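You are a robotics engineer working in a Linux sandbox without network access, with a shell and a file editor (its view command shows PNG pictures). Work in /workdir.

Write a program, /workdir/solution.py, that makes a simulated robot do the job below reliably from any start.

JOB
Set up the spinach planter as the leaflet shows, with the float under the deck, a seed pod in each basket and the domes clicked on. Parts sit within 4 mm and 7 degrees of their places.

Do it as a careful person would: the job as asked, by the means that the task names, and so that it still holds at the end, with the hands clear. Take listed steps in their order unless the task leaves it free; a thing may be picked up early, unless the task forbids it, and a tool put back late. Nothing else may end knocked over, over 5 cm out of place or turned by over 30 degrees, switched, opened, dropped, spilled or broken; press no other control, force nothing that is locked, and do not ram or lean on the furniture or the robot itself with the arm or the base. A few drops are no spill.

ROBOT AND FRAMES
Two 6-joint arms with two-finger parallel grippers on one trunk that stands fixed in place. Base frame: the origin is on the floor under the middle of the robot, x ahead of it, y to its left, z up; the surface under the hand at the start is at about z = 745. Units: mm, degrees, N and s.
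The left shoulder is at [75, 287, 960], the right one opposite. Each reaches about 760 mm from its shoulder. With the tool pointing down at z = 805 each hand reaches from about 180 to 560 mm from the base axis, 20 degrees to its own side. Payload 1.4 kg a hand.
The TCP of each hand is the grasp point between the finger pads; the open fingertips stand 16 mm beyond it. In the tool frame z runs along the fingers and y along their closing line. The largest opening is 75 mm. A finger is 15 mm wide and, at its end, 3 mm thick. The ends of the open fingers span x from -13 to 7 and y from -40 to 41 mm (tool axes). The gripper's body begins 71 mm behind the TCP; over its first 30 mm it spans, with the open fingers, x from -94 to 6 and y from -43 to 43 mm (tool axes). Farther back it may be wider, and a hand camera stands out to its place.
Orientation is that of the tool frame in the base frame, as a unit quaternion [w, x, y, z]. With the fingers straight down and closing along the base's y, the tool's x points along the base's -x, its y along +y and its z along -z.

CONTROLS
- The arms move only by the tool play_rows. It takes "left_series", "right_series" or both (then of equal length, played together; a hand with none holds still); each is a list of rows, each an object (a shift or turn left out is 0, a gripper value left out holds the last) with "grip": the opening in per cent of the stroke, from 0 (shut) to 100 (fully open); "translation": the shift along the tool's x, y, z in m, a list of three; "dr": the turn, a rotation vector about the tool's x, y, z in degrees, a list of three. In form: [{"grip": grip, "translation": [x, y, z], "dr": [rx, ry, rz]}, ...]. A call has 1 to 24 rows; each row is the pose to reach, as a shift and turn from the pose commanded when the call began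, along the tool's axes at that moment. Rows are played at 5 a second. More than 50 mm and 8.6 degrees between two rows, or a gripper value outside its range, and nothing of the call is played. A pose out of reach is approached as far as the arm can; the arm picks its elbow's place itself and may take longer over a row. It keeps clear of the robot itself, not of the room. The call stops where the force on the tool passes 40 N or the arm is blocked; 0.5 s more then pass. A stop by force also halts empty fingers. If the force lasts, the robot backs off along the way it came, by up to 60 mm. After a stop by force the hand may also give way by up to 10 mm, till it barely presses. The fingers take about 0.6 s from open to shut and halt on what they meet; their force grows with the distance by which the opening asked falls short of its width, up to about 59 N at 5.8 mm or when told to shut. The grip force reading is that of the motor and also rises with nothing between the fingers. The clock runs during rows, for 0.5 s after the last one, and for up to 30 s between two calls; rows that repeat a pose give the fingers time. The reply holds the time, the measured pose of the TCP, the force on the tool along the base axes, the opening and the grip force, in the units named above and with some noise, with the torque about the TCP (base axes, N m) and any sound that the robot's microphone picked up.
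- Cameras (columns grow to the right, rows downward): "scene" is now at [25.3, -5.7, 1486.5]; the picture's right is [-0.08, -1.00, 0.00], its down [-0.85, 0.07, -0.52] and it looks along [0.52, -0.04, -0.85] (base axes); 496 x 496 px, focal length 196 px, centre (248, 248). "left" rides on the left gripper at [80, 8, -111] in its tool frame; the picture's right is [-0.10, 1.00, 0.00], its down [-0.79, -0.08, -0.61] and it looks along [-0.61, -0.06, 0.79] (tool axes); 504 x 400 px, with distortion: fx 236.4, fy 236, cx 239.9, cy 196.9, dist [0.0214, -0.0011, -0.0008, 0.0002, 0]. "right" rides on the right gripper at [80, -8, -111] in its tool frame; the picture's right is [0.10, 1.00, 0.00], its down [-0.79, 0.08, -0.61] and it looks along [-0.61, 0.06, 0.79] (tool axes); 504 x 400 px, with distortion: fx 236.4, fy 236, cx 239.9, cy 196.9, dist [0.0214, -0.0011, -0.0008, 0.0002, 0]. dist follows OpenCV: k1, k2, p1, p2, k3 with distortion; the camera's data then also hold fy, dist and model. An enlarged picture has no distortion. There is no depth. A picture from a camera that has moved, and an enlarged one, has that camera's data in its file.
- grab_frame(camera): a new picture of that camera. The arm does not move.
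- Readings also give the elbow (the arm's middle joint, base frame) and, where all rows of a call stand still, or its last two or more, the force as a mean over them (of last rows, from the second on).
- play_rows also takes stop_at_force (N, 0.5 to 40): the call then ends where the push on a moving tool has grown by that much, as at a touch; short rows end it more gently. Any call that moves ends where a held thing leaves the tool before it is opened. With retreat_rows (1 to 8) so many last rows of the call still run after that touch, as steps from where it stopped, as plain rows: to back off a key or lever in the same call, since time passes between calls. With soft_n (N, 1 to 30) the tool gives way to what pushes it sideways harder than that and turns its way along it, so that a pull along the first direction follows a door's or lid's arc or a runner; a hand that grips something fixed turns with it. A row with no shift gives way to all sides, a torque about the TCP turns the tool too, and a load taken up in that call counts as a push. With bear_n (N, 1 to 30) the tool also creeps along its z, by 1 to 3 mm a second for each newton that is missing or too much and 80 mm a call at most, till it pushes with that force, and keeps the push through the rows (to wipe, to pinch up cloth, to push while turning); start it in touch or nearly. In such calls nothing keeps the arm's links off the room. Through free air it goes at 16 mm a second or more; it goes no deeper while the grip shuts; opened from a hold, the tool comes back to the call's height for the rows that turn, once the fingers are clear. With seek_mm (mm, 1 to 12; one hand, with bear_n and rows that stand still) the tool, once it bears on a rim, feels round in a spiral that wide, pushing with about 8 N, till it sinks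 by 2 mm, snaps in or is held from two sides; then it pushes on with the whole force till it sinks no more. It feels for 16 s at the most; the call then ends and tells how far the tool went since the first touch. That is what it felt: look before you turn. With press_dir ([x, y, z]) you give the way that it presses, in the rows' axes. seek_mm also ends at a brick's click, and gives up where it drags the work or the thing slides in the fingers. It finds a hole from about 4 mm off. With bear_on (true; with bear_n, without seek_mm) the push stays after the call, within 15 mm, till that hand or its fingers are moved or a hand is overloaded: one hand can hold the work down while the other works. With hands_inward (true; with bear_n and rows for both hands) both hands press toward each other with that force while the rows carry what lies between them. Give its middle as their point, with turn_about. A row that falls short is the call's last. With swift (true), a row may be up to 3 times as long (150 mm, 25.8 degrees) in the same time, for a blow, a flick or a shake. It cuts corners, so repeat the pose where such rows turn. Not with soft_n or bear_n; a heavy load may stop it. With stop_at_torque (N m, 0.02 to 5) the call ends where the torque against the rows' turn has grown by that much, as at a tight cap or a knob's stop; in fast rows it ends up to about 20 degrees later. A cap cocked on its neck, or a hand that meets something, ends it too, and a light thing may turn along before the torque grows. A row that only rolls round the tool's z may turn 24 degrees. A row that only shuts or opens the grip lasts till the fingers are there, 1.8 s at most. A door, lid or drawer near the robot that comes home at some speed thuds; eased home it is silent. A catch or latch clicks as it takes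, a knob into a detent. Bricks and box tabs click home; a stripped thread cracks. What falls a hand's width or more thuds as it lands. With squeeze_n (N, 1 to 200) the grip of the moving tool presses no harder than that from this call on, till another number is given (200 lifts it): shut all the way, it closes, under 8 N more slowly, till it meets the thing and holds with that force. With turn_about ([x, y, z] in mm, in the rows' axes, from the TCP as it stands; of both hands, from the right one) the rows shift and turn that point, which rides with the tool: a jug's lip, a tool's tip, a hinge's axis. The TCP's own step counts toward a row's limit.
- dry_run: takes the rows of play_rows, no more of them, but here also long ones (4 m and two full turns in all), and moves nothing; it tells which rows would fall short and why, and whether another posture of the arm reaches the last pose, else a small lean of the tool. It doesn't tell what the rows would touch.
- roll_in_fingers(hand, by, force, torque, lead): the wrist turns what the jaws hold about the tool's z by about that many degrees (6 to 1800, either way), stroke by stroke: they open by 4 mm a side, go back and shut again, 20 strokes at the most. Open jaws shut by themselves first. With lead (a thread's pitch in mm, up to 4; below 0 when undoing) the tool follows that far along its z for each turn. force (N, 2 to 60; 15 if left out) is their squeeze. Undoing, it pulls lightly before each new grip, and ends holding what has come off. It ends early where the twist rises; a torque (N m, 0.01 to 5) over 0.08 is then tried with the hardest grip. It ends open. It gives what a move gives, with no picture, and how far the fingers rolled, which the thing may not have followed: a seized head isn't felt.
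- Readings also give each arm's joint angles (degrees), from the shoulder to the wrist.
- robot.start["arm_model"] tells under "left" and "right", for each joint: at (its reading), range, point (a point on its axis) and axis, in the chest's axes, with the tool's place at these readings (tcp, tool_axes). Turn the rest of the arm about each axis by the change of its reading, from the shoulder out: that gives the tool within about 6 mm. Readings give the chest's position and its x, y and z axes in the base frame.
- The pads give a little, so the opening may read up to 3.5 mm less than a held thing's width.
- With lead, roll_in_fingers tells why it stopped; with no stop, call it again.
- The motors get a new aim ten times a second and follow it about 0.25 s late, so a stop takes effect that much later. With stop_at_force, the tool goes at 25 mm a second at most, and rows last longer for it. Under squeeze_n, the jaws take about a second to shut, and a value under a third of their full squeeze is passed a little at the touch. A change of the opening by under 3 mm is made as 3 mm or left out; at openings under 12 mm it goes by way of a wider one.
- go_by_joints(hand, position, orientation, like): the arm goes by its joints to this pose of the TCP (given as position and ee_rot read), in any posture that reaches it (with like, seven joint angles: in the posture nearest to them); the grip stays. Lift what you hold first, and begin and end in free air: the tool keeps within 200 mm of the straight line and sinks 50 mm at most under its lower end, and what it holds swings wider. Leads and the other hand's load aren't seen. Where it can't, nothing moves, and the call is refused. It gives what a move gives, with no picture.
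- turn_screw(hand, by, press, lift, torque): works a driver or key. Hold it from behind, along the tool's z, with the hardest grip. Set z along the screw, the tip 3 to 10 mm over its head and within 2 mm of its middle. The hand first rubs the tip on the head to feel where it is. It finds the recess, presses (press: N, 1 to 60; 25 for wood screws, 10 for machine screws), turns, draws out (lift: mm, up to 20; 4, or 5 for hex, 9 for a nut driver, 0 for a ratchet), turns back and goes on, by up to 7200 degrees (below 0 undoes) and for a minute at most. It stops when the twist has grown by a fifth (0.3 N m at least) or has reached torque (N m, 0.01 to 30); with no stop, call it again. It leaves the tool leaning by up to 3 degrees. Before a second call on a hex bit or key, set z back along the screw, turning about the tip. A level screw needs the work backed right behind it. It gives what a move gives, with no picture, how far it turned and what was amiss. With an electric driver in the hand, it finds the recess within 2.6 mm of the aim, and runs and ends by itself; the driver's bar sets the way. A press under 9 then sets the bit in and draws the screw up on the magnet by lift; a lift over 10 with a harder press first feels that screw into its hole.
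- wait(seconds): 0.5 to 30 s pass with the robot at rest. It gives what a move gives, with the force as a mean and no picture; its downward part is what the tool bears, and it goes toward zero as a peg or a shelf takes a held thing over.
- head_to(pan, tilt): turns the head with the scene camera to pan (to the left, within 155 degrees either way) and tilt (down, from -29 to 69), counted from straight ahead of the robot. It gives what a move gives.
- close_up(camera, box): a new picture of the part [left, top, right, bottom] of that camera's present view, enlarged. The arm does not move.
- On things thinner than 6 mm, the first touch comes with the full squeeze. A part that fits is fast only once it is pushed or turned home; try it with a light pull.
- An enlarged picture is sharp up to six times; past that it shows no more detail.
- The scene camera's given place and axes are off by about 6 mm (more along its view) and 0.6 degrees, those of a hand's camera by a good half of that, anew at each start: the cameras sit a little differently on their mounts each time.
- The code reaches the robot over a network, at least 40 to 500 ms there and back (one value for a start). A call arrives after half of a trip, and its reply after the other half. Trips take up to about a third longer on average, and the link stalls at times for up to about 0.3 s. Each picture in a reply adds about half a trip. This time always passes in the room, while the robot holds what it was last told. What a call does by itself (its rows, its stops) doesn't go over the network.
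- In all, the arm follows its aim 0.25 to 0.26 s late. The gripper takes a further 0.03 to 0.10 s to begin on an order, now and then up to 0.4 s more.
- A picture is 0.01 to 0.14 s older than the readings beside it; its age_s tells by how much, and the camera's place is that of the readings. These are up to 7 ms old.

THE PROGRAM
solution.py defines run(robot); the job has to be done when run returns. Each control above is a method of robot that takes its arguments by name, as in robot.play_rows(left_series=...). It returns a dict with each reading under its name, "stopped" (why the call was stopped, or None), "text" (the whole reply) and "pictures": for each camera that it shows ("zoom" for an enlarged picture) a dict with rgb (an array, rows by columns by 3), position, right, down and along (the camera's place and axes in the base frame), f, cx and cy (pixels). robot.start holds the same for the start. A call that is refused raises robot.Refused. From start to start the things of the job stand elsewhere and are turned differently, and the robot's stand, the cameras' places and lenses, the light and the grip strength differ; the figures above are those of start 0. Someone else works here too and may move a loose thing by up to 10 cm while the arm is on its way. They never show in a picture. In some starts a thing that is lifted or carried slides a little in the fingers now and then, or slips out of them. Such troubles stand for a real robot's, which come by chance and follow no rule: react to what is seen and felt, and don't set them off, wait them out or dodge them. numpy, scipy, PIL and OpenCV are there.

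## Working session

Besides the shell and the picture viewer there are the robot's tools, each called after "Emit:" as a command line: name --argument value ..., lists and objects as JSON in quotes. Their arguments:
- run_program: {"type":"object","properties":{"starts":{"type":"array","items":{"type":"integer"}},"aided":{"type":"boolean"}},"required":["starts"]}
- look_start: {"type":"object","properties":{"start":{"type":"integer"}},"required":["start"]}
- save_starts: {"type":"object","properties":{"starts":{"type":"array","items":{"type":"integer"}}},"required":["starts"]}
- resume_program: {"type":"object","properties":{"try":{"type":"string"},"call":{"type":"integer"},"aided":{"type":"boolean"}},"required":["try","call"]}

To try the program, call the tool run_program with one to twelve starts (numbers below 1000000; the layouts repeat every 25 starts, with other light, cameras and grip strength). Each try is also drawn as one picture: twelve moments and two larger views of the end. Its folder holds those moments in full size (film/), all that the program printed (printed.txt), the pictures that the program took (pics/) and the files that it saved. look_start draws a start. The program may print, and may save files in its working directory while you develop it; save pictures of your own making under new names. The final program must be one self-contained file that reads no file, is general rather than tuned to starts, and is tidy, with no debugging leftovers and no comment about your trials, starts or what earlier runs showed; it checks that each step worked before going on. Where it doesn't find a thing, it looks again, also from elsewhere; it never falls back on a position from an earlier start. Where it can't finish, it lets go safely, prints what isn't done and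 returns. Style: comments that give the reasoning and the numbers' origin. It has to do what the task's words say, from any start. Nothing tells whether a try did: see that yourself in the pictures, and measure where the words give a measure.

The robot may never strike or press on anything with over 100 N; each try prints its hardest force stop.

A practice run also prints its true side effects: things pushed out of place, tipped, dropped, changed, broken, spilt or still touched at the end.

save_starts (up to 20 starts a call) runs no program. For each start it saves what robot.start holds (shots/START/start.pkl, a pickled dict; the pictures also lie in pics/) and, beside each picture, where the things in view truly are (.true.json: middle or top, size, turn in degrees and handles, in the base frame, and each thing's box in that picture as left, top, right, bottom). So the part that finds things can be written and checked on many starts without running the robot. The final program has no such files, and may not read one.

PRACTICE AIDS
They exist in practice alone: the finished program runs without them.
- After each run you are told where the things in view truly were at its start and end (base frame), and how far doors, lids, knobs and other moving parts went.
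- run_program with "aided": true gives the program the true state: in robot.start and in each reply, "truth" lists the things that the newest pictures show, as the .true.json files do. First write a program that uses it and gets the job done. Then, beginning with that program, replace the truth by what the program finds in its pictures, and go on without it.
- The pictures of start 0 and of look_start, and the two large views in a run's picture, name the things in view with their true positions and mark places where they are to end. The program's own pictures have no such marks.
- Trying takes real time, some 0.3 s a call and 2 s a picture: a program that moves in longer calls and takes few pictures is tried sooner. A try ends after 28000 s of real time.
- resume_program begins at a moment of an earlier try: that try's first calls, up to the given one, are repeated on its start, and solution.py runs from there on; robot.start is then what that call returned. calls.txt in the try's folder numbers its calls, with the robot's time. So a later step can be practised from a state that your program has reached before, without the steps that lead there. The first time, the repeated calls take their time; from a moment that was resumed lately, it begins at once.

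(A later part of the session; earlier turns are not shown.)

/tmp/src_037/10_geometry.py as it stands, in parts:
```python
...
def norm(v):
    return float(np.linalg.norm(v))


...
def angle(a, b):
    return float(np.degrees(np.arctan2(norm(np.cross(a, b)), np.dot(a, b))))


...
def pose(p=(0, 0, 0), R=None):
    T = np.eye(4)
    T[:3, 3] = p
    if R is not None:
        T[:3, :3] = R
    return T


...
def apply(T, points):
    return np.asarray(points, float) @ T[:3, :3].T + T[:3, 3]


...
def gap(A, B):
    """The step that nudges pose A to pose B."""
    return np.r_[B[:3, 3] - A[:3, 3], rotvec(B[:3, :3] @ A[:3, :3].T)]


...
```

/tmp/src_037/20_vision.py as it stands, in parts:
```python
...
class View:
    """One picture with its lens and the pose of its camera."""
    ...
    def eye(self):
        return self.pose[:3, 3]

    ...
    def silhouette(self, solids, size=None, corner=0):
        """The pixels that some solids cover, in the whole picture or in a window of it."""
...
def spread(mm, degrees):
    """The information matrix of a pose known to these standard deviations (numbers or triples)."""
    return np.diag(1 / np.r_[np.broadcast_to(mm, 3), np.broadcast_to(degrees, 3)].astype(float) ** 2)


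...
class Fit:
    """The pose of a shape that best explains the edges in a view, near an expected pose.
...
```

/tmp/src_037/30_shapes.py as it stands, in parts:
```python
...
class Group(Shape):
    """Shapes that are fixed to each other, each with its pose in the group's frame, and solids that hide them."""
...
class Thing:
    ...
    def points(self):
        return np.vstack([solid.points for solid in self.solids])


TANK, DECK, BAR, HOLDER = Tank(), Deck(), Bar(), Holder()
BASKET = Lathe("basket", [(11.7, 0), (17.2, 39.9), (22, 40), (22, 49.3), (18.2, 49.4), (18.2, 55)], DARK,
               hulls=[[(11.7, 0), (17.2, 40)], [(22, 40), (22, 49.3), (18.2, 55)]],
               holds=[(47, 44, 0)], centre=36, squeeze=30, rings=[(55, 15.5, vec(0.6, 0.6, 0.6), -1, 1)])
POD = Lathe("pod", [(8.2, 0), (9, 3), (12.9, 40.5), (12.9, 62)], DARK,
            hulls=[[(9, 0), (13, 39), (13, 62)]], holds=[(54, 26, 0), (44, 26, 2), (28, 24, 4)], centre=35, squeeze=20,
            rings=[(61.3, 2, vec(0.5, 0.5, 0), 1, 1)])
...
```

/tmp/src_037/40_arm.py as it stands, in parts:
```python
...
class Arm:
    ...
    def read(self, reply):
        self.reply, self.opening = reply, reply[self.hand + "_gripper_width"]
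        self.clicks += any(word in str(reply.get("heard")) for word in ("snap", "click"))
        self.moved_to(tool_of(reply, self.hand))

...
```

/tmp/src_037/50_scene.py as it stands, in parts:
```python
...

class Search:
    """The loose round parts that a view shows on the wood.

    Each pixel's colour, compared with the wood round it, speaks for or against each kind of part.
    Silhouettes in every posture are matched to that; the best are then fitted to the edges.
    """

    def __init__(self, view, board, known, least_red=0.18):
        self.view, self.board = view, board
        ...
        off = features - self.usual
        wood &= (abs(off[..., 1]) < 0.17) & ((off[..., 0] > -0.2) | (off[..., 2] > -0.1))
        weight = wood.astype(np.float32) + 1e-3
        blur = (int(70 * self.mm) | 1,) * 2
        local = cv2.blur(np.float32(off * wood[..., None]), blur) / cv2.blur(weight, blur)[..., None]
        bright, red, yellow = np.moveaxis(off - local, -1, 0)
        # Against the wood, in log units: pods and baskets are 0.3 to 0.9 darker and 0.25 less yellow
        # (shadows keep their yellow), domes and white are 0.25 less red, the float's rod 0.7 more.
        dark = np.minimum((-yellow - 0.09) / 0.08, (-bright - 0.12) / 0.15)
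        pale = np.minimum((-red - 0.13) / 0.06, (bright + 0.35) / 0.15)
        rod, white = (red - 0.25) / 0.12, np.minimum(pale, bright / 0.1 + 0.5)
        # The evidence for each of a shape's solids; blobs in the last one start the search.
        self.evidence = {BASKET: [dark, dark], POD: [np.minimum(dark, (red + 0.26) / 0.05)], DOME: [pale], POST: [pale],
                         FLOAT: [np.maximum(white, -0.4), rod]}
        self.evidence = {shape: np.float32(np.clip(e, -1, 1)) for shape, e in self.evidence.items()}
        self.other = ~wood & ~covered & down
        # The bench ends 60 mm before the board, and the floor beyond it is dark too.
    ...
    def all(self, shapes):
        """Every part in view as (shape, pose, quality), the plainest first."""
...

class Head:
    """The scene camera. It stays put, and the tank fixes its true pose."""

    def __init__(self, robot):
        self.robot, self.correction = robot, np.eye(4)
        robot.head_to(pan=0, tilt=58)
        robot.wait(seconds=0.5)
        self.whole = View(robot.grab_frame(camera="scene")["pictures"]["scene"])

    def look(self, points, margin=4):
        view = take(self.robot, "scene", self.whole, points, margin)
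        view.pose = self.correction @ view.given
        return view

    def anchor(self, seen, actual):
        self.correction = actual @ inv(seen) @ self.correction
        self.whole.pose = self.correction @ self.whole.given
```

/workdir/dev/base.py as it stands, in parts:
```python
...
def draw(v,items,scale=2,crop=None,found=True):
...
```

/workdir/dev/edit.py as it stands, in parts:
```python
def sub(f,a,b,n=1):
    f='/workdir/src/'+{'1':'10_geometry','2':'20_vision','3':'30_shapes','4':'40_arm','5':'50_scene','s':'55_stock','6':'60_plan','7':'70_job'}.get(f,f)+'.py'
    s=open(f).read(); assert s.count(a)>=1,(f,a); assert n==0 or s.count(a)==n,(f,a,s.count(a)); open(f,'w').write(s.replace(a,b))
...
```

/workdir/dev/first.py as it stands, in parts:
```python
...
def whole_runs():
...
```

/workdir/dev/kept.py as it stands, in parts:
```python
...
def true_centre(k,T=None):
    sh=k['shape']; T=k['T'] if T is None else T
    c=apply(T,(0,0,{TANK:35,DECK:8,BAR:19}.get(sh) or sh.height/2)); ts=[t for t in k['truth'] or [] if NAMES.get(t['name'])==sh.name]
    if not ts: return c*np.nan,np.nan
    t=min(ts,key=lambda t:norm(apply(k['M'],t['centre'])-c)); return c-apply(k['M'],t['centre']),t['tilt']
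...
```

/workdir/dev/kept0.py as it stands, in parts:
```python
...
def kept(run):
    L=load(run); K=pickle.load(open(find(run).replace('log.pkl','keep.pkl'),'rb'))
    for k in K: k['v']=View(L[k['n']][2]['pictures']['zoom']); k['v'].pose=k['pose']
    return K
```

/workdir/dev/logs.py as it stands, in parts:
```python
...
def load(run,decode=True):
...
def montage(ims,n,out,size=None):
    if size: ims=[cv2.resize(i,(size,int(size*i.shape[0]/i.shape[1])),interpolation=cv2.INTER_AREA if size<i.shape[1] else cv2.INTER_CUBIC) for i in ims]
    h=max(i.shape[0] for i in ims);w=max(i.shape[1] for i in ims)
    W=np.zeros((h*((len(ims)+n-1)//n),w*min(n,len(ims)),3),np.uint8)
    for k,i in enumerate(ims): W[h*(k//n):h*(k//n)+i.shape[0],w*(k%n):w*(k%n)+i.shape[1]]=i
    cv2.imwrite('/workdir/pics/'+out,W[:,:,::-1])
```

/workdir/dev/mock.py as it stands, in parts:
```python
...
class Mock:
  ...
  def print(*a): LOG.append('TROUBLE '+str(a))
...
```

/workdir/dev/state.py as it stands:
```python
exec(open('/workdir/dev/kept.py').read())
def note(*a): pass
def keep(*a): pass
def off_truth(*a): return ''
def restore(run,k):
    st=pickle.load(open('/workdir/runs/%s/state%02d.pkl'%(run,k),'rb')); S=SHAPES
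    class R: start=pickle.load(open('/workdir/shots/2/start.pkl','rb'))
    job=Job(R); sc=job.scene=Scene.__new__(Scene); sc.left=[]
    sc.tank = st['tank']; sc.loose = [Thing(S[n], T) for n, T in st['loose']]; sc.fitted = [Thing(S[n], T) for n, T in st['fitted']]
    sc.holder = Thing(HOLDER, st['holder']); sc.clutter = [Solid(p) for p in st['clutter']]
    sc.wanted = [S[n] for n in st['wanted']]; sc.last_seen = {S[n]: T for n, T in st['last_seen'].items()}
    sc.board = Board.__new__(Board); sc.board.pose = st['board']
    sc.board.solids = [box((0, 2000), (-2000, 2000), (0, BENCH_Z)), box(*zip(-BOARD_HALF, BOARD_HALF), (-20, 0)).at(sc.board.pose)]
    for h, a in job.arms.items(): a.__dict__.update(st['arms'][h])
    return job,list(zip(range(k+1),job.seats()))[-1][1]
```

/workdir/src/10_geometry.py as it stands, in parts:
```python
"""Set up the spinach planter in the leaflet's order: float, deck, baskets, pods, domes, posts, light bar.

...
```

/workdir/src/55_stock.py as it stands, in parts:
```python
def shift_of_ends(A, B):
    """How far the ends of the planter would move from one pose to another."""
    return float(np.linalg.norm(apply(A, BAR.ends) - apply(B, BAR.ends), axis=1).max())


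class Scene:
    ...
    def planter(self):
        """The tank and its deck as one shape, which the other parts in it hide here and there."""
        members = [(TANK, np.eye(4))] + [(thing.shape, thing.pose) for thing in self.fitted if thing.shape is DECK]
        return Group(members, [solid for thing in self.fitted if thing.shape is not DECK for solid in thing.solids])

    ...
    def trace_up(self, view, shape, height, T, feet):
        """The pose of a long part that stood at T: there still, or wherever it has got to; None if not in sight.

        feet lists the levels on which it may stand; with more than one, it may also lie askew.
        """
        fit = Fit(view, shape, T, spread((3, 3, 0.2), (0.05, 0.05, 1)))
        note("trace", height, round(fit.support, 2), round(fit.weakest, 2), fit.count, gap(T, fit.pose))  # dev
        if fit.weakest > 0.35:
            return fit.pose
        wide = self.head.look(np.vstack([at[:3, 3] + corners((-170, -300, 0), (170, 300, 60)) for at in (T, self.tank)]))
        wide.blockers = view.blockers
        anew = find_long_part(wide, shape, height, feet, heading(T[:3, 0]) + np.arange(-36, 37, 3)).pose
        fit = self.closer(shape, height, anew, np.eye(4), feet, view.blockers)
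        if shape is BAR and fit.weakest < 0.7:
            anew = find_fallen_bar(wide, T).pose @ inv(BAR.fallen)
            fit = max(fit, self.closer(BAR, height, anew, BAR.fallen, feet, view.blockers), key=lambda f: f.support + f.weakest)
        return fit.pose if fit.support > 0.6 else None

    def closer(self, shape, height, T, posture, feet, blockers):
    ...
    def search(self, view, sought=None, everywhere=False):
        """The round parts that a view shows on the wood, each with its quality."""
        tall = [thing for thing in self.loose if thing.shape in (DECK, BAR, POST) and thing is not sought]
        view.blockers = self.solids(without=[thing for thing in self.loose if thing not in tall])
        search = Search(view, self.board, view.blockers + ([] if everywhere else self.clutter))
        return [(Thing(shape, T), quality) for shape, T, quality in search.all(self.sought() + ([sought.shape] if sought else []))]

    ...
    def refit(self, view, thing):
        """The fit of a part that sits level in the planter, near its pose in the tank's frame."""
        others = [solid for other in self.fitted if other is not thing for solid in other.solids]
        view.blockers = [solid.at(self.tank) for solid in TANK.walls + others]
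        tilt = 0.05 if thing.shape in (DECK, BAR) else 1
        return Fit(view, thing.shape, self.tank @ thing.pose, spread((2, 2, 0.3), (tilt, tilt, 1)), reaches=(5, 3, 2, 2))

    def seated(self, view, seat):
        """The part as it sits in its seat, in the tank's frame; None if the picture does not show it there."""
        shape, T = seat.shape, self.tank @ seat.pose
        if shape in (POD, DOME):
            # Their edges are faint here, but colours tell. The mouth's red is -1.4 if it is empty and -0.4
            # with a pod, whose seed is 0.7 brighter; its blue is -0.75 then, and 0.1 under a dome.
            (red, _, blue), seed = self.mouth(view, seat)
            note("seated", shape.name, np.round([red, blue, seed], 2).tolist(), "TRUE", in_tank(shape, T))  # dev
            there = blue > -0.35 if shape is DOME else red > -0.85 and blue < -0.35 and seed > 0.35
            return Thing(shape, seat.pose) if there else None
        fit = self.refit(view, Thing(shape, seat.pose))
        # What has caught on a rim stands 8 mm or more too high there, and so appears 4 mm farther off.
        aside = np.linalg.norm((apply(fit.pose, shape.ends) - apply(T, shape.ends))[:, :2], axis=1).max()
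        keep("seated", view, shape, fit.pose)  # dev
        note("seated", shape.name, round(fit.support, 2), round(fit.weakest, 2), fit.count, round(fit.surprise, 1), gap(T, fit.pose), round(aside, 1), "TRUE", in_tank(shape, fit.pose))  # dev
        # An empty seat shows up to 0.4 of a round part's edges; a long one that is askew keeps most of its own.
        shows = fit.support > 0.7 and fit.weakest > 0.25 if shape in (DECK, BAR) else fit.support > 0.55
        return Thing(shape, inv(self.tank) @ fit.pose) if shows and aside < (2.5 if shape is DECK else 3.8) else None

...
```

```bash
cd /workdir; awk -F'[][]' '$2>=150 && $2<=162' runs/038_start69/out.txt | grep -v settle | cut -c1-170 | head -14; cat > /tmp/a69.py <<'E'
exec(open('/workdir/dev/state.py').read())
run='038_start69'
job,seat=restore(run,1); sc=job.scene
st=pickle.load(open('/workdir/runs/%s/state01.pkl'%run,'rb'))
L=load(run,False)
for n in range(151,162):
    print(n,L[n][0],list(L[n][2].get('pictures',{})))
n=[n for n in range(151,170) if L[n][0]=='close_up'][0]
p=dict(list(L[n][2]['pictures'].values())[0]); p['rgb']=cv2.imdecode(p['rgb'],1)
v=View(p); v.pose=st['correction']@v.given
alone=sc.planter()
both=Group([(TANK,np.eye(4)),(DECK,seat.pose)],[s for t in sc.fitted for s in t.solids])
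ims=[]
for g in (alone,both):
    f=Fit(v,g,sc.tank,spread((3,3,0.2),(0.05,0.05,1))); print(f.support,f.weakest,f.count,gap(sc.tank,f.pose))
    ims.append(draw(v,[(g,f.pose)],2))
print(sc.seated(v,seat))
f=sc.refit(v,Thing(DECK,seat.pose)); print('deck',f.support,f.weakest)
montage(ims,1,'a.png',900)
E
python3 /tmp/a69.py
```

```text
[150] trace 70.0 0.76 0.57 139 [-0.1 -0.5  0.  -0.  -0.   0.1]
[150] held 0.95 0.83 77 0.5 [-0.  -0.3 -0.  -0.1  0.1 -0.1] slid 0.99 0.96 [-0.8 -0.3  0.3 -0.5  2.3 -0.3] deck@[373.  14. 828.] t0 ERR [ 0.  -0.  -0.2] t1
[150] lower [1.3 1.1] [0.0, -1.0, 1.6] deck@[373.  14. 828.] t0 ERR [ 0.   0.  -0.2] t1
[152] fingers (37,) 37.2 0.1
[155] trace 70.0 0.56 0.31 169 [ 0.3  1.1  0.   0.  -0.  -0.1]
[156] long [(0.84, ([372.,  14.]), 0), (0.43, ([372.,  14.]), -3), (0.42, ([370.,  14.]), 3), (0.29, ([362.,  12.]), 6)]
[157] PRINT the tank is not in sight; trying again
[158] trace 70.0 0.56 0.31 169 [ 0.3  1.1  0.   0.  -0.  -0.1]
[159] long [(0.84, ([372.,  14.]), 0), (0.43, ([372.,  14.]), -3), (0.42, ([370.,  14.]), 3), (0.29, ([360.,  12.]), 6)]
[160] PRINT the tank is not in sight; trying again
[161] trace 70.0 0.57 0.31 172 [ 0.3  1.   0.   0.  -0.  -0.1]
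[162] long [(0.85, ([372.,  14.]), 0), (0.43, ([372.,  14.]), -3), (0.42, ([370.,  14.]), 3), (0.29, ([360.,  12.]), 6)]
151 play_rows []
152 play_rows []
153 play_rows []
154 play_rows []
155 close_up ['zoom']
156 close_up ['zoom']
157 close_up ['zoom']
158 close_up ['zoom']
159 close_up ['zoom']
160 close_up ['zoom']
161 close_up ['zoom']
0.5577557755775577 0.3086973803879302 169 [ 0.31  1.06  0.03  0.   -0.01 -0.09]
0.7118226600985221 0.5190697362208129 289 [-0.07  0.9   0.   -0.   -0.01  0.03]Traceback (most recent call last):
  File "/tmp/a69.py", line 17, in <module>
    print(sc.seated(v,seat))
          ~~~~~~~~~^^^^^^^^
  File "/workdir/src/55_stock.py", line 217, in seated
    note("seated", shape.name, round(fit.support, 2), round(fit.weakest, 2), fit.count, round(fit.surprise, 1), gap(T, fit.pose), round(aside, 1), "TRUE", in_tank(shape, fit.pose))  # dev
                                                                                                                                                           ^^^^^^^
NameError: name 'in_tank' is not defined
```

```bash
cd /workdir; echo "def in_tank(*a): return ''" >> dev/state.py; python3 /tmp/a69.py | tail -4
```

```text
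0.5577557755775577 0.3086973803879302 169 [ 0.31  1.06  0.03  0.   -0.01 -0.09]
0.7118226600985221 0.5190697362208129 289 [-0.07  0.9   0.   -0.   -0.01  0.03]
<__main__.Thing object at 0x7fedbceaddb0>
deck 0.7407407407407407 0.51275080818607
```

View /workdir/pics/a.png

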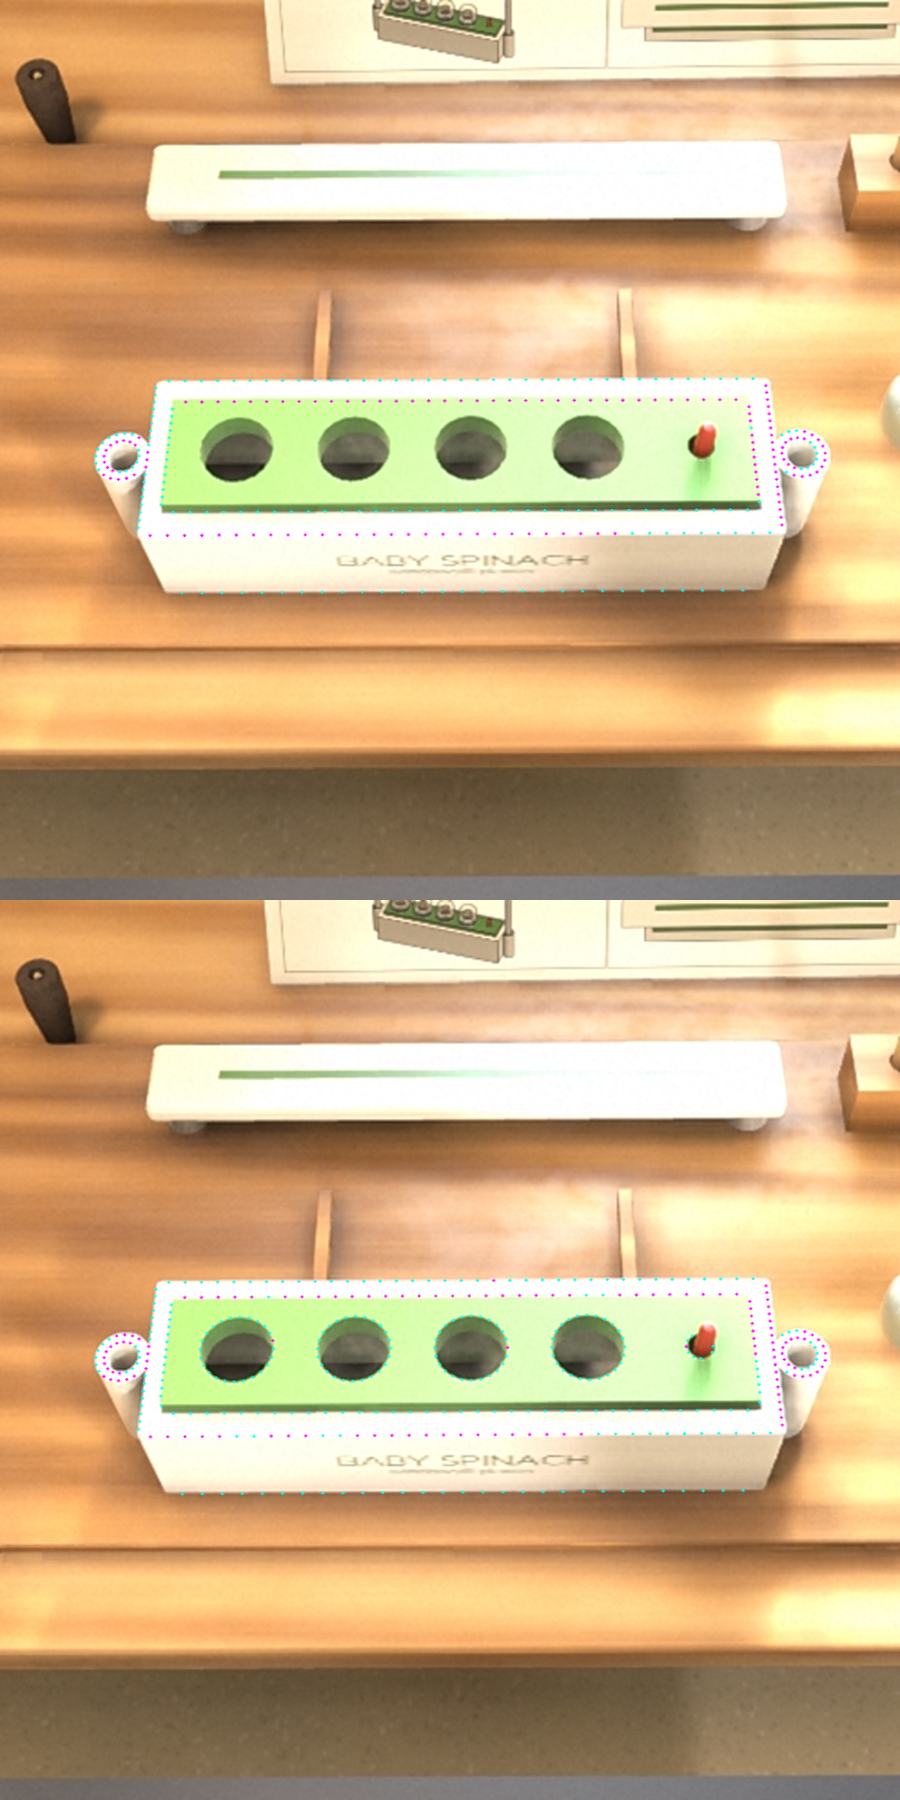

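```bash
cd /workdir; for s in deck "light bar"; do echo == $s; grep -h -E "^\[[0-9]+\] seated $s" runs/0{2,3}[0-9]_*/out.txt | sed -e "s/.*seated $s //" | awk '{print $1,$2}' | sort -n | awk '{k=sprintf("%.1f",int($1*10)/10); n[k]++; if(!(k in lo)||$2<lo[k])lo[k]=$2; if($2>hi[k])hi[k]=$2} END{for(k in n) print k,n[k],lo[k],hi[k]}' | sort -n; done; grep -E "^\[[0-9]+\] seated (deck|light bar)" runs/0{2,3}[0-9]_*/out.txt | sed -e 's/light bar/bar/' | awk '$4>0.45 && $4<0.84' | sed -e 's/runs\///' -e 's/\/out.txt//' -e 's/  */ /g' | cut -c1-150 | tail -40
```

```text
== deck
0.0 15 0.02 0.07
0.1 99 0.03 0.12
0.2 3 0.1 0.11
0.8 4 0.66 0.7
0.9 88 0.62 0.98
1.0 20 1.0 1.0
== light bar
0.0 62 0.01 0.08
0.1 66 0.01 0.11
0.2 6 0.01 0.13
0.3 3 0.01 0.08
0.7 2 0.41 0.57
0.8 19 0.42 0.76
0.9 45 0.39 0.97
1.0 17 1.0 1.0
024_start32:[658] seated bar 0.83 0.47 150 0.8 [ 1.6 -0. 0.1 0. 0. 0.1] 1.8 TRUE (([ 0.1, -0. , 215. ]), 0, -90.0)
033_start58:[627] seated bar 0.82 0.62 150 0.5 [ 1.1 -0.4 0.1 -0. -0. -0. ] 1.2 TRUE (([ 0.2, -0.1, 215. ]), 0, -90.0)
034_start75:[644] seated bar 0.82 0.57 149 0.7 [ 0.3 0.2 0.1 -0. -0. -0.1] 0.5 TRUE (([ 0.3, 0.9, 215. ]), 0, 90.0)
035_start92:[662] seated bar 0.79 0.57 144 0.6 [ 1.2 -0.5 -0. 0. -0. 0. ] 1.4 TRUE (([ 0.3, -0.2, 215. ]), 0, -90.0)
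036_start91:[652] seated bar 0.79 0.41 144 0.2 [ 0.7 0.3 0.1 -0. -0. -0. ] 0.8 TRUE (([ -0.8, -1.2, 215. ]), 0, -90.0)
```

```bash
cd /workdir; python3 - <<'E'
exec(open('/workdir/dev/edit.py').read())
sub('s','''        return fit.pose if fit.support > 0.6 else None
''','''        # Glare washes out many edges; it is enough then that the search over the whole bench leads back to T.
        return fit.pose if fit.support > (0.4 if shift_of_ends(T, fit.pose) < 3 else 0.6) else None
''')
sub('s','''        shows = fit.support > 0.7 and fit.weakest > 0.25 if''','''        shows = fit.support > 0.6 and fit.weakest > 0.25 if''')
E
cat > /tmp/a21.py <<'E'
exec(open('/workdir/dev/state.py').read())
run='038_start21'
K=kept(run,['again'],['pod'])
for k in K: print(k['n'],apply(k['T'],POD.middle).round(),true_centre(k), k['v'].size)
E
python3 /tmp/a21.py; dev/ev.sh 038_start21 "" 110; sed -n 1,60p src/40_arm.py | head -5; grep -n "def look" -A22 src/40_arm.py; grep -n "^def take" -A25 src/*.py | head -40
```

```text
240 [488. 440. 780.] (array([ 0.12,  0.84, -0.1 ]), 0) [504. 396.]
267 [557. 336. 792.] (array([-0.33,  0.09, -0.02]), 0) [504. 396.]
297 [548. 250. 792.] (array([ 0.81, -0.34,  0.3 ]), 0) [504. 396.]
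326 [672. 307. 780.] (array([ 12.49,   5.45, -11.95]), 0) [504. 396.]
336 [672. 307. 780.] (array([ 12.49,   5.47, -11.95]), 0) [504. 396.]
346 [672. 307. 780.] (array([ 12.51,   5.46, -11.95]), 0) [504. 396.]
359 [707. 279. 758.] (array([ 43.58, -19.97, -30.57]), 0) [504. 396.]
372 [707. 279. 758.] (array([ 43.4 , -20.22, -30.6 ]), 0) [504. 396.]
405 [672. 307. 780.] (array([ 12.49,   5.45, -11.95]), 0) [504. 396.]
438 [669. 298. 781.] (array([  9.05,  -2.79, -10.64]), 0) [504. 396.]
441 [661. 304. 792.] (array([ 1.52,  2.66, -0.22]), 0) [504. 396.]
[320] #9 pod | [326] the pod is not where it was seen | [462] #10 dome | [496] snap | [500] #11 dome | [541] snap | [545] #12 dome | [581] snap | [586] #13 dome | [655] the dome is not seen where the fingers should have it | [1035] Giving up: a dome is still not in its place. | [1035]  | 


# ---------------------------------------------------------------------------
# One arm: where its hand truly is, and how to bring it somewhere
# ---------------------------------------------------------------------------
176:    def look(self, points=None, margin=25):
177-        """A picture from the hand camera; enlarged round the given base-frame points, if any."""
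178-        self.whole.pose = self.camera(self.angles)
179-        view = take(self.robot, self.hand, self.whole, points, margin)
180-        self.moved_to(view.given @ inv(self.mount))
181-        view.pose, view.angles = self.camera(self.angles), self.angles
182-        view.fingers = [s.at(self.tool) for s in hand_solids(self.opening)]
183-        return view
184-
185-    def learn(self, view, fit, actual):
186-        """Refit the arm's errors, given that a thing that stands at `actual` appeared at fit.pose."""
187-        weight = fit.seen @ np.linalg.inv(np.eye(6) + UNMODELLED @ fit.seen)
188-        self.sightings.append((view.angles, view.pose, fit.pose, actual, weight))
189-        for _ in range(2):
190-            H = np.diag(ERRORS[:, 1] ** -2.0)
191-            g = H @ (ERRORS[:, 0] - self.errors)
192-            for q, assumed, seen, true, weight in self.sightings:
193-                J, expected = self.sensitivity(q, assumed, true)
194-                miss = gap(expected, seen)
195-                weight = weight / (1 + miss @ weight @ miss / 400 * (len(self.sightings) > 4))
196-                H, g = H + J.T @ weight @ J, g + J.T @ weight @ miss
197-            self.covariance = np.linalg.inv(H)
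198-            self.errors = self.errors + self.covariance @ g
src/40_arm.py:49:def take(robot, camera, whole, points, margin):
src/40_arm.py-50-    """A camera's whole picture, or an enlarged one of the part that shows these points."""
src/40_arm.py-51-    if points is None:
src/40_arm.py-52-        return View(robot.grab_frame(camera=camera)["pictures"][camera])
src/40_arm.py-53-    pixels = np.clip(whole.project(points), 0, whole.size)
src/40_arm.py-54-    low, high = pixels.min(0) - margin, pixels.max(0) + margin
src/40_arm.py-55-    size = whole.size * np.clip(((high - low) / whole.size).max(), 1 / 6, 0.98)  # sharp up to six times
src/40_arm.py-56-    low = np.clip((low + high - size) / 2, 0, whole.size - size)
src/40_arm.py-57-    reply = robot.close_up(camera=camera, box=[int(v) for v in np.r_[low, low + size]])
src/40_arm.py-58-    return View(reply["pictures"]["zoom"])
src/40_arm.py-59-
src/40_arm.py-60-
src/40_arm.py-61-class Arm:
src/40_arm.py-62-    def __init__(self, robot, hand):
src/40_arm.py-63-        self.robot, self.hand = robot, hand
src/40_arm.py-64-        self.whole = View(robot.start["pictures"][hand])
src/40_arm.py-65-        self.mount = inv(tool_of(robot.start, hand)) @ self.whole.given
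src/40_arm.py-66-        self.forget()
src/40_arm.py-67-        self.held, self.held_doubt = None, None             # a Thing and its covariance, in the tool frame
src/40_arm.py-68-        self.held_width = 0.0                               # the opening at which it was gripped
src/40_arm.py-69-        self.clicks = 0                                     # how many were heard while this arm moved
src/40_arm.py-70-        self.q = inverse(hand, tool_of(robot.start, hand))  # the motors' angles, as read
src/40_arm.py-71-        self.aim, self.aim_known = self.q.copy(), True      # and as last commanded
src/40_arm.py-72-        self.load = np.zeros(6)                             # the share of the aim that bears a force
src/40_arm.py-73-        self.base_angle = self.q[0]                         # the arm's side of the base joint's play
src/40_arm.py-74-        self.read(robot.start)
```

```bash
cd /workdir; cat > /tmp/a21.py <<'E'
exec(open('/workdir/dev/state.py').read())
run='038_start21'
K=kept(run,['again'],['pod'])
job,seat=restore(run,9); sc=job.scene
print([ (s.points.min(0).round(),s.points.max(0).round()) for s in sc.clutter], sc.board.pose[:3,3])
ims=[]
for k in K[3:]:
    v=k['v']; th=Thing(POD,k['T'])
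    a=sc.search(v,th); b=sc.search(v,th,everywhere=True)
    print(k['n'],[(t.shape.name,t.middle.round(),round(q,2)) for t,q in a],[(t.shape.name,t.middle.round(),round(q,2)) for t,q in b])
    im=draw(v,[(POD,k['T'])],1)
    m=v.silhouette(sc.clutter); im[m>0]=im[m>0]*0.7+np.array([0,0,70]); ims.append(im)
montage(ims,4,'a.png',380)
E
python3 /tmp/a21.py
```

```text
[(array([761., 168., 745.]), array([1082.,  266., 1095.])), (array([542., 999., 745.]), array([1017., 1160., 1095.])), (array([ 701., -266.,  745.]), array([1004.,  185., 1095.])), (array([  303., -1345.,   745.]), array([1088., -812., 1095.])), (array([ 690., -589.,  745.]), array([ 884., -444.,  785.]))] [507.41  20.65 757.  ]
326 [] []
336 [] []
346 [] []
359 [] []
372 [] []
405 [] []
438 [] []
441 [('pod', array([661., 304., 792.]), np.float64(0.87))] [('pod', array([661., 304., 792.]), np.float64(0.87))]
```

View /workdir/pics/a.png

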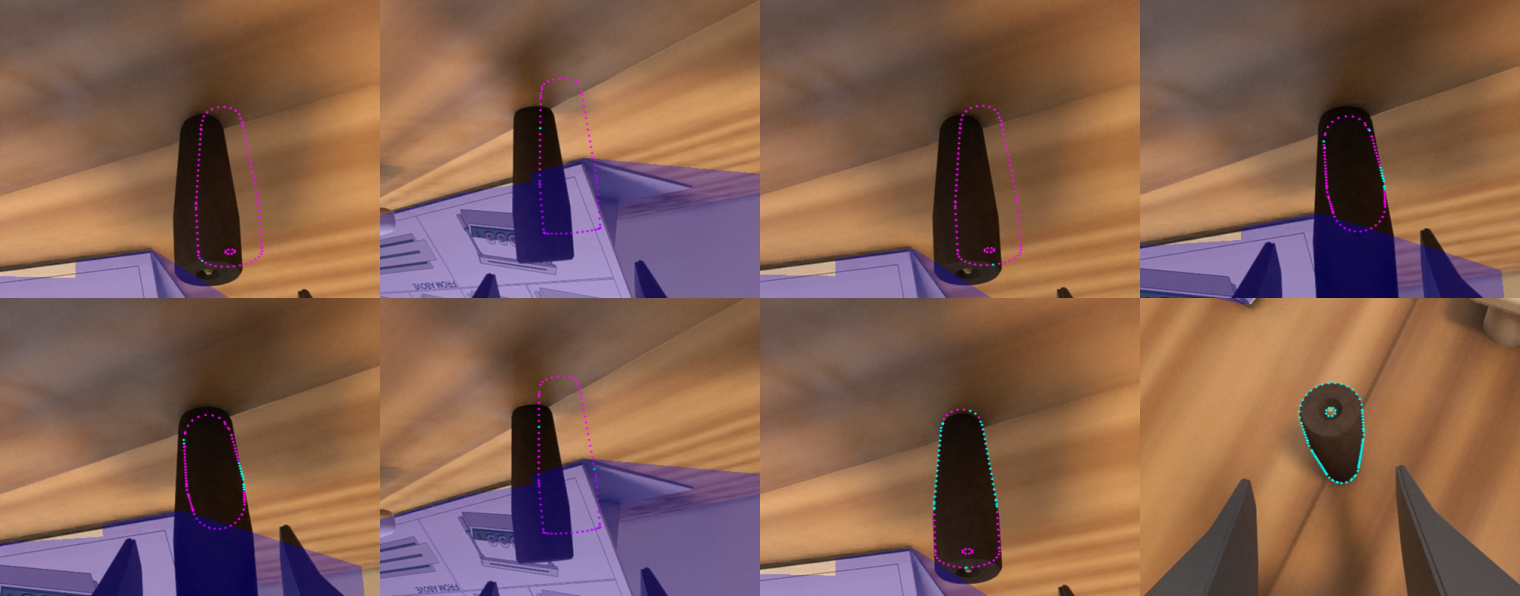

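```bash
cd /workdir; cat > /tmp/a21b.py <<'E'
exec(open('/workdir/dev/state.py').read())
run='038_start21'
K=kept(run,['again'],['pod'])
job,seat=restore(run,9); sc=job.scene
ims=[]
old=Search.refine
def refine(s,shape,T,tilt):
    r=old(s,shape,T,tilt); print('   ',shape.name,apply(T,shape.middle).round(),round(angle(T[:3,2],Z)),'->',apply(r[1],shape.middle).round(),round(r[2],2)); return r
Search.refine=refine
olde=Search.explain
def ex(s,k,seed):
    print(' seed',k[0].name,seed,s.ground[int(seed[1]),int(seed[0])].round()); return olde(s,k,seed)
Search.explain=ex
for k in K[3:5]+K[6:7]:
    v=k['v']; th=Thing(POD,k['T'])
    print(k['n'],v.eye.round())
    sc.search(v,th)
    S=Search(v,sc.board,v.blockers); print('mm',S.mm,S.usual)
    ims+=[v.rgb,np.uint8(127+127*np.dstack([S.evidence[BASKET][0],S.evidence[POD][0],S.open*2.-1]))]
montage(ims,6,'a.png',260)
E
python3 /tmp/a21b.py
```

```text
326 [495. 362. 895.]
mm 3.936337457455614 [4.68 0.31 0.34]
336 [530. 459. 827.]
mm 4.073924545616939 [4.8  0.29 0.29]
359 [524. 372. 837.]
mm 5.402224118054323 [4.58 0.3  0.32]
```

View /workdir/pics/a.png

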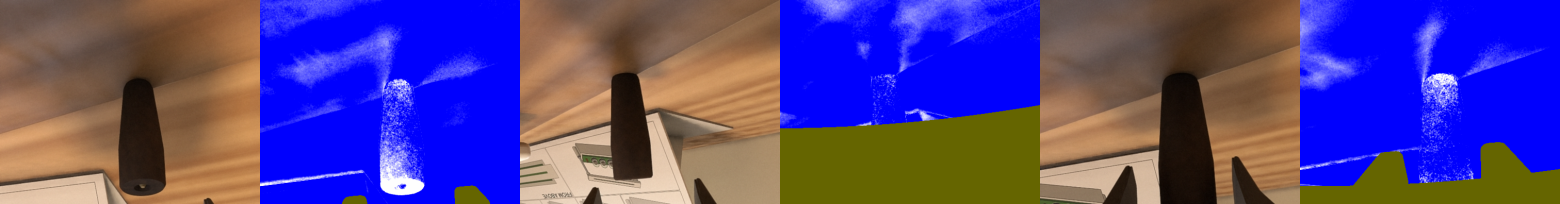

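```bash
cd /workdir; nproc; ls runs | grep -E '^03[3-8]' | tr '\n' ' '; ls dev; cat dev/first.py
```

```text
2
033_start26 033_start28 033_start39 033_start42 033_start43 033_start52 033_start55 033_start57 033_start58 033_start59 033_start60 033_start66 034_start61 034_start63 034_start64 034_start65 034_start67 034_start68 034_start75 034_start76 034_start77 034_start78 034_start80 034_start81 035_start78 035_start82 035_start83 035_start84 035_start85 035_start86 035_start87 035_start88 035_start89 035_start90 035_start91 035_start92 036_start100 036_start101 036_start102 036_start103 036_start104 036_start105 036_start107 036_start108 036_start109 036_start110 036_start91 036_start93 037_start111 037_start112 037_start113 037_start114 037_start115 037_start116 037_start19 037_start20 037_start21 037_start22 037_start23 037_start24 038_start21 038_start44 038_start45 038_start46 038_start47 038_start48 038_start49 038_start69 038_start70 038_start71 038_start72 038_start73 base.py
calib0.py
calib1.py
calib2.py
common.py
data.py
domes.py
edit.py
ends.py
ev.sh
exp_collect.py
exp_fine.py
exp_press.py
exp_seek.py
exp_shapes.py
exp_survey.py
first.py
harness.py
kept.py
kept0.py
kin0.py
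logs.py
mock.py
only1.py
replay.py
seg.sh
shapefit.py
state.py
t.py
t2.py
t3.py
trace.py
# replay Scene() on the first pictures of a logged run
exec(open('/workdir/dev/state.py').read())
import os
def dev_frame(sc): pass
def head_log(run,n=14):
    out=[]
    with open('/workdir/runs/%s/log.pkl'%run,'rb') as f:
        for _ in range(n):
            try: out.append(pickle.load(f))
            except EOFError: break
    return out
class Replay:
    def __init__(s,run):
        L=head_log(run); s.truth=L[0][2].get('truth'); s.pics=[]
        for name,k,r in L[1:]:
            if k.get('camera')=='scene':
                s.pics.append({'pictures':{c:dict(p,rgb=cv2.imdecode(p['rgb'],1)) for c,p in r['pictures'].items()}})
        s.truths=[r.get('truth') for name,k,r in L[1:] if k.get('camera')=='scene']
    def head_to(s,**k): pass
    wait=head_to
    def grab_frame(s,**k): return s.pics.pop(0)
    close_up=grab_frame
def whole_runs():
    out=[]
    for d in sorted(glob.glob('/workdir/runs/*_start*')):
        run=os.path.basename(d)
        if int(run[:3])>=24 and os.path.exists(d+'/log.pkl'):
            L=head_log(run,6)
            if len(L)>4 and L[0][2]['clock']<1 and L[3][0]=='head_to': out.append(run)
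    return out
```

```bash
cd /workdir; cat > /tmp/reg.py <<'E'
exec(open('/workdir/dev/first.py').read())
import inspect,re
cv2.setNumThreads(1)
src=open('/workdir/src/50_scene.py').read()
cls=src[src.index('class Search:'):src.index('class Head:')]
OLD=Search
def variant(th):
    g=dict(globals())
    exec(cls.replace("dark = np.minimum((-yellow - 0.09) / 0.08, (-bright - 0.12) / 0.15)","dark = np.maximum(np.minimum((-yellow - 0.09) / 0.08, (-bright - 0.12) / 0.15), (-bright - %f) / 0.15)"%th),g)
    return g['Search']
V={'old':OLD,'.85':variant(0.85)}
part=int(sys.argv[1])
runs=[r for r in whole_runs() if int(r[:3])>=33 and not r.startswith('037')][part::2]
for run in runs:
    try: job,seat=restore(run,2)
    except Exception as e: print(run,e); continue
    sc=job.scene; K=kept(run,['again'],['pod','basket'])
    for k in K:
        if k['truth'] is None: continue
        row=[]
        for name,S in V.items():
            v=k['v']; sc.board.pose=k['board']
            f=S(v,sc.board,v.blockers+sc.clutter).all([BASKET,POD])
            out=[]
            for sh,T,q in f:
                e,t=true_centre(dict(k,shape=sh),T); out.append((sh.name,round(float(norm(e)),1),round(q,2),round(float(norm(apply(T,sh.middle)-apply(k['T'],k['shape'].middle))))))
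            row.append(out)
        print(run,k['n'],k['shape'].name,'|',row[0],'|',row[1],flush=True)
E
(timeout 560 python3 /tmp/reg.py 0 > /tmp/reg0.txt 2>&1 &) ; timeout 560 python3 /tmp/reg.py 1 > /tmp/reg1.txt 2>&1; sleep 5; wc -l /tmp/reg?.txt; tail -3 /tmp/reg0.txt
```

```text
  259 /tmp/reg0.txt
  250 /tmp/reg1.txt
  509 total
038_start70 189 basket | [('basket', 0.9, np.float64(0.92), 69), ('basket', 0.3, np.float64(0.94), 0)] | [('basket', 0.9, np.float64(0.94), 69), ('basket', 0.3, np.float64(0.95), 0)]
038_start70 200 basket | [('basket', 1.0, np.float64(1.0), 0)] | [('basket', 1.0, np.float64(1.0), 0)]
038_start70 226 basket | [('basket', 0.3, np.float64(0.88), 0)] | [('basket', 0.3, np.float64(0.89), 0)]
```

```bash
cd /workdir; cat > /tmp/regs.py <<'E'
import numpy as np
rows=[l.strip().split(' | ') for f in ('/tmp/reg0.txt','/tmp/reg1.txt') for l in open(f) if ' | ' in l]
nan=np.nan
st=[[],[]]
for h,a,b in rows:
    a,b=eval(a),eval(b); name=h.split()[-1]
    def tgt(x):
        c=[t for t in x if t[0]==name and t[3]<40]; return min(c,key=lambda t:t[3]) if c else None
    ta,tb=tgt(a),tgt(b)
    fa,fb=[[t for t in x if t[2]>0.8 and not t[1]<8] for x in (a,b)]
    if ta and tb: st[0].append(ta[1:3]); st[1].append(tb[1:3])
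    if (ta is None)!=(tb is None) or (ta and abs(ta[1]-tb[1])>1.5) or len(fa)!=len(fb) or (ta and tb[2]<ta[2]-0.06): print(h,str(a).replace('np.float64',''),str(b).replace('np.float64',''))
for s in st: s=np.array(s); print(len(s),np.nanpercentile(s[:,0],[50,90,99]),np.percentile(s[:,1],[1,10,50]))
E
python3 /tmp/regs.py | cut -c1-260
```

```text
033_start55 279 pod [] [('pod', 0.8, (0.97), 0)]
033_start55 324 pod [] [('pod', 0.3, (0.94), 0)]
033_start58 216 basket [] [('basket', 2.1, (0.75), 1)]
034_start77 353 pod [('pod', 2.3, (0.88), 0)] [('pod', 6.2, (0.91), 5)]
034_start80 326 pod [] [('pod', 1.6, (0.92), 0)]
035_start78 218 basket [] [('basket', 0.7, (0.83), 0)]
035_start87 334 pod [('pod', 17.9, (0.59), 18)] [('pod', 2.0, (0.95), 1)]
035_start91 219 basket [('basket', 36.1, (0.75), 17)] [('basket', 33.6, (0.7), 15)]
036_start104 245 basket [('basket', 5.3, (0.71), 0)] [('basket', 30.7, (0.53), 16)]
036_start91 202 basket [('basket', 1.9, (0.62), 0)] [('basket', 30.2, (0.57), 15)]
036_start91 232 basket [('basket', 37.6, (0.72), 18)] [('basket', 34.9, (0.69), 16)]
038_start21 135 basket [('basket', 1.1, (0.84), 0)] [('basket', 25.8, (0.52), 10)]
038_start21 326 pod [] [('pod', 1.9, (0.94), 19)]
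038_start21 346 pod [] [('pod', 1.6, (0.97), 19)]
038_start21 438 pod [] [('pod', 2.0, (0.94), 16)]
038_start49 339 pod [] [('pod', 1.3, (0.85), 0)]
033_start28 219 basket [] [('basket', 2.0, (0.88), 0)]
033_start42 221 basket [] [('basket', 1.8, (0.93), 18)]
033_start42 261 basket [] [('basket', 1.9, (0.93), 0)]
033_start57 325 pod [] [('pod', 22.1, (0.65), 12)]
033_start59 428 pod [] [('pod', 1.2, (0.87), 0)]
033_start59 462 pod [] [('pod', 2.1, (0.91), 1)]
034_start63 316 pod [('pod', 5.7, (0.89), 0)] [('pod', 1.8, (0.92), 6)]
034_start65 279 pod [] [('pod', 1.6, (0.87), 0)]
034_start65 307 pod [] [('pod', 1.2, (0.95), 0)]
034_start78 232 basket [] [('basket', 0.5, (0.84), 0)]
035_start84 458 pod [] [('pod', 1.6, (0.86), 0)]
035_start88 224 basket [('basket', 10.0, (0.63), 0)] [('basket', 2.5, (0.81), 4)]
035_start90 319 pod [] [('pod', 4.1, (0.88), 0)]
035_start92 231 basket [] [('basket', 2.5, (0.71), 0)]
035_start92 258 pod [] [('pod', 0.5, (0.97), 0)]
036_start105 256 pod [] [('pod', 1.0, (0.97), 0)]
036_start105 320 pod [] [('pod', 1.3, (0.92), 0)]
038_start44 322 pod [('pod', 2.0, (0.91), 0)] [('pod', 2.7, (0.76), 1)]
038_start46 335 pod [] [('pod', 2.3, (0.91), 1)]
038_start71 334 pod [] [('pod', 2.3, (0.94), 16)]
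480 [ 1.5    2.9   11.659] [0.6774 0.84   0.93  ]
480 [ 1.5    2.81  30.305] [0.6879 0.87   0.95  ]
```

```bash
cd /workdir; cat > /tmp/reg2.py <<'E'
exec(open('/tmp/reg.py').read().split("part=int")[0])
V={'old':OLD,'.85':variant(0.85),'1.0':variant(1.0)}
ims=[]
for run,n in (('036_start104',245),('036_start91',202),('038_start21',135),('035_start91',219),('033_start57',325)):
    job,seat=restore(run,2); sc=job.scene
    k=[k for k in kept(run,['again'],['pod','basket']) if k['n']==n][0]; v=k['v']; sc.board.pose=k['board']
    print(run,n,true_centre(k))
    for name,S in V.items():
        s=S(v,sc.board,v.blockers+sc.clutter); e=s.evidence[BASKET][0].copy(); f=s.all([BASKET,POD])
        print('  ',name,[(sh.name,round(angle(T[:3,2],Z)),true_centre(dict(k,shape=sh),T)[0].round(),round(q,2)) for sh,T,q in f])
        if name!='1.0': ims+=[draw(v,[x[:2] for x in f],1),np.uint8(127+127*np.dstack([e]*3))]
montage(ims,4,'a.png',300)
E
python3 /tmp/reg2.py | sed -e 's/np.float64//g' -e 's/array//g'
```

```text
036_start104 245 (([-5.24,  0.1 , -0.61]), 75)
   old [('basket', 74, ([-5.,  0., -1.]), (0.71))]
   .85 [('basket', 75, ([ 4., 30.,  0.]), (0.53))]
   1.0 [('basket', 76, ([-8.,  3., -1.]), (0.6))]
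036_start91 202 (([ 1.64, -0.87,  0.48]), 75)
   old [('basket', 75, ([ 2., -1.,  0.]), (0.62))]
   .85 [('basket', 75, ([-7., 29.,  1.]), (0.57))]
   1.0 [('basket', 75, ([5., 2., 0.]), (0.68))]
038_start21 135 (([-0.98, -0.18,  0.4 ]), 75)
   old [('basket', 75, ([-1., -0.,  0.]), (0.84))]
   .85 [('basket', 76, ([-23.,  12.,   0.]), (0.52))]
   1.0 [('basket', 76, ([-23.,  12.,   0.]), (0.51))]
035_start91 219 (([ 2.63, -0.44, -0.56]), 75)
   old [('basket', 76, ([36.,  3., -1.]), (0.75))]
   .85 [('basket', 75, ([33.,  6., -1.]), (0.7))]
   1.0 [('basket', 75, ([33.,  6., -1.]), (0.69))]
033_start57 325 (([ 8.24, -2.77, -9.98]), 0)
   old []
   .85 [('pod', 1, ([19., -6., -9.]), (0.65))]
   1.0 []
```

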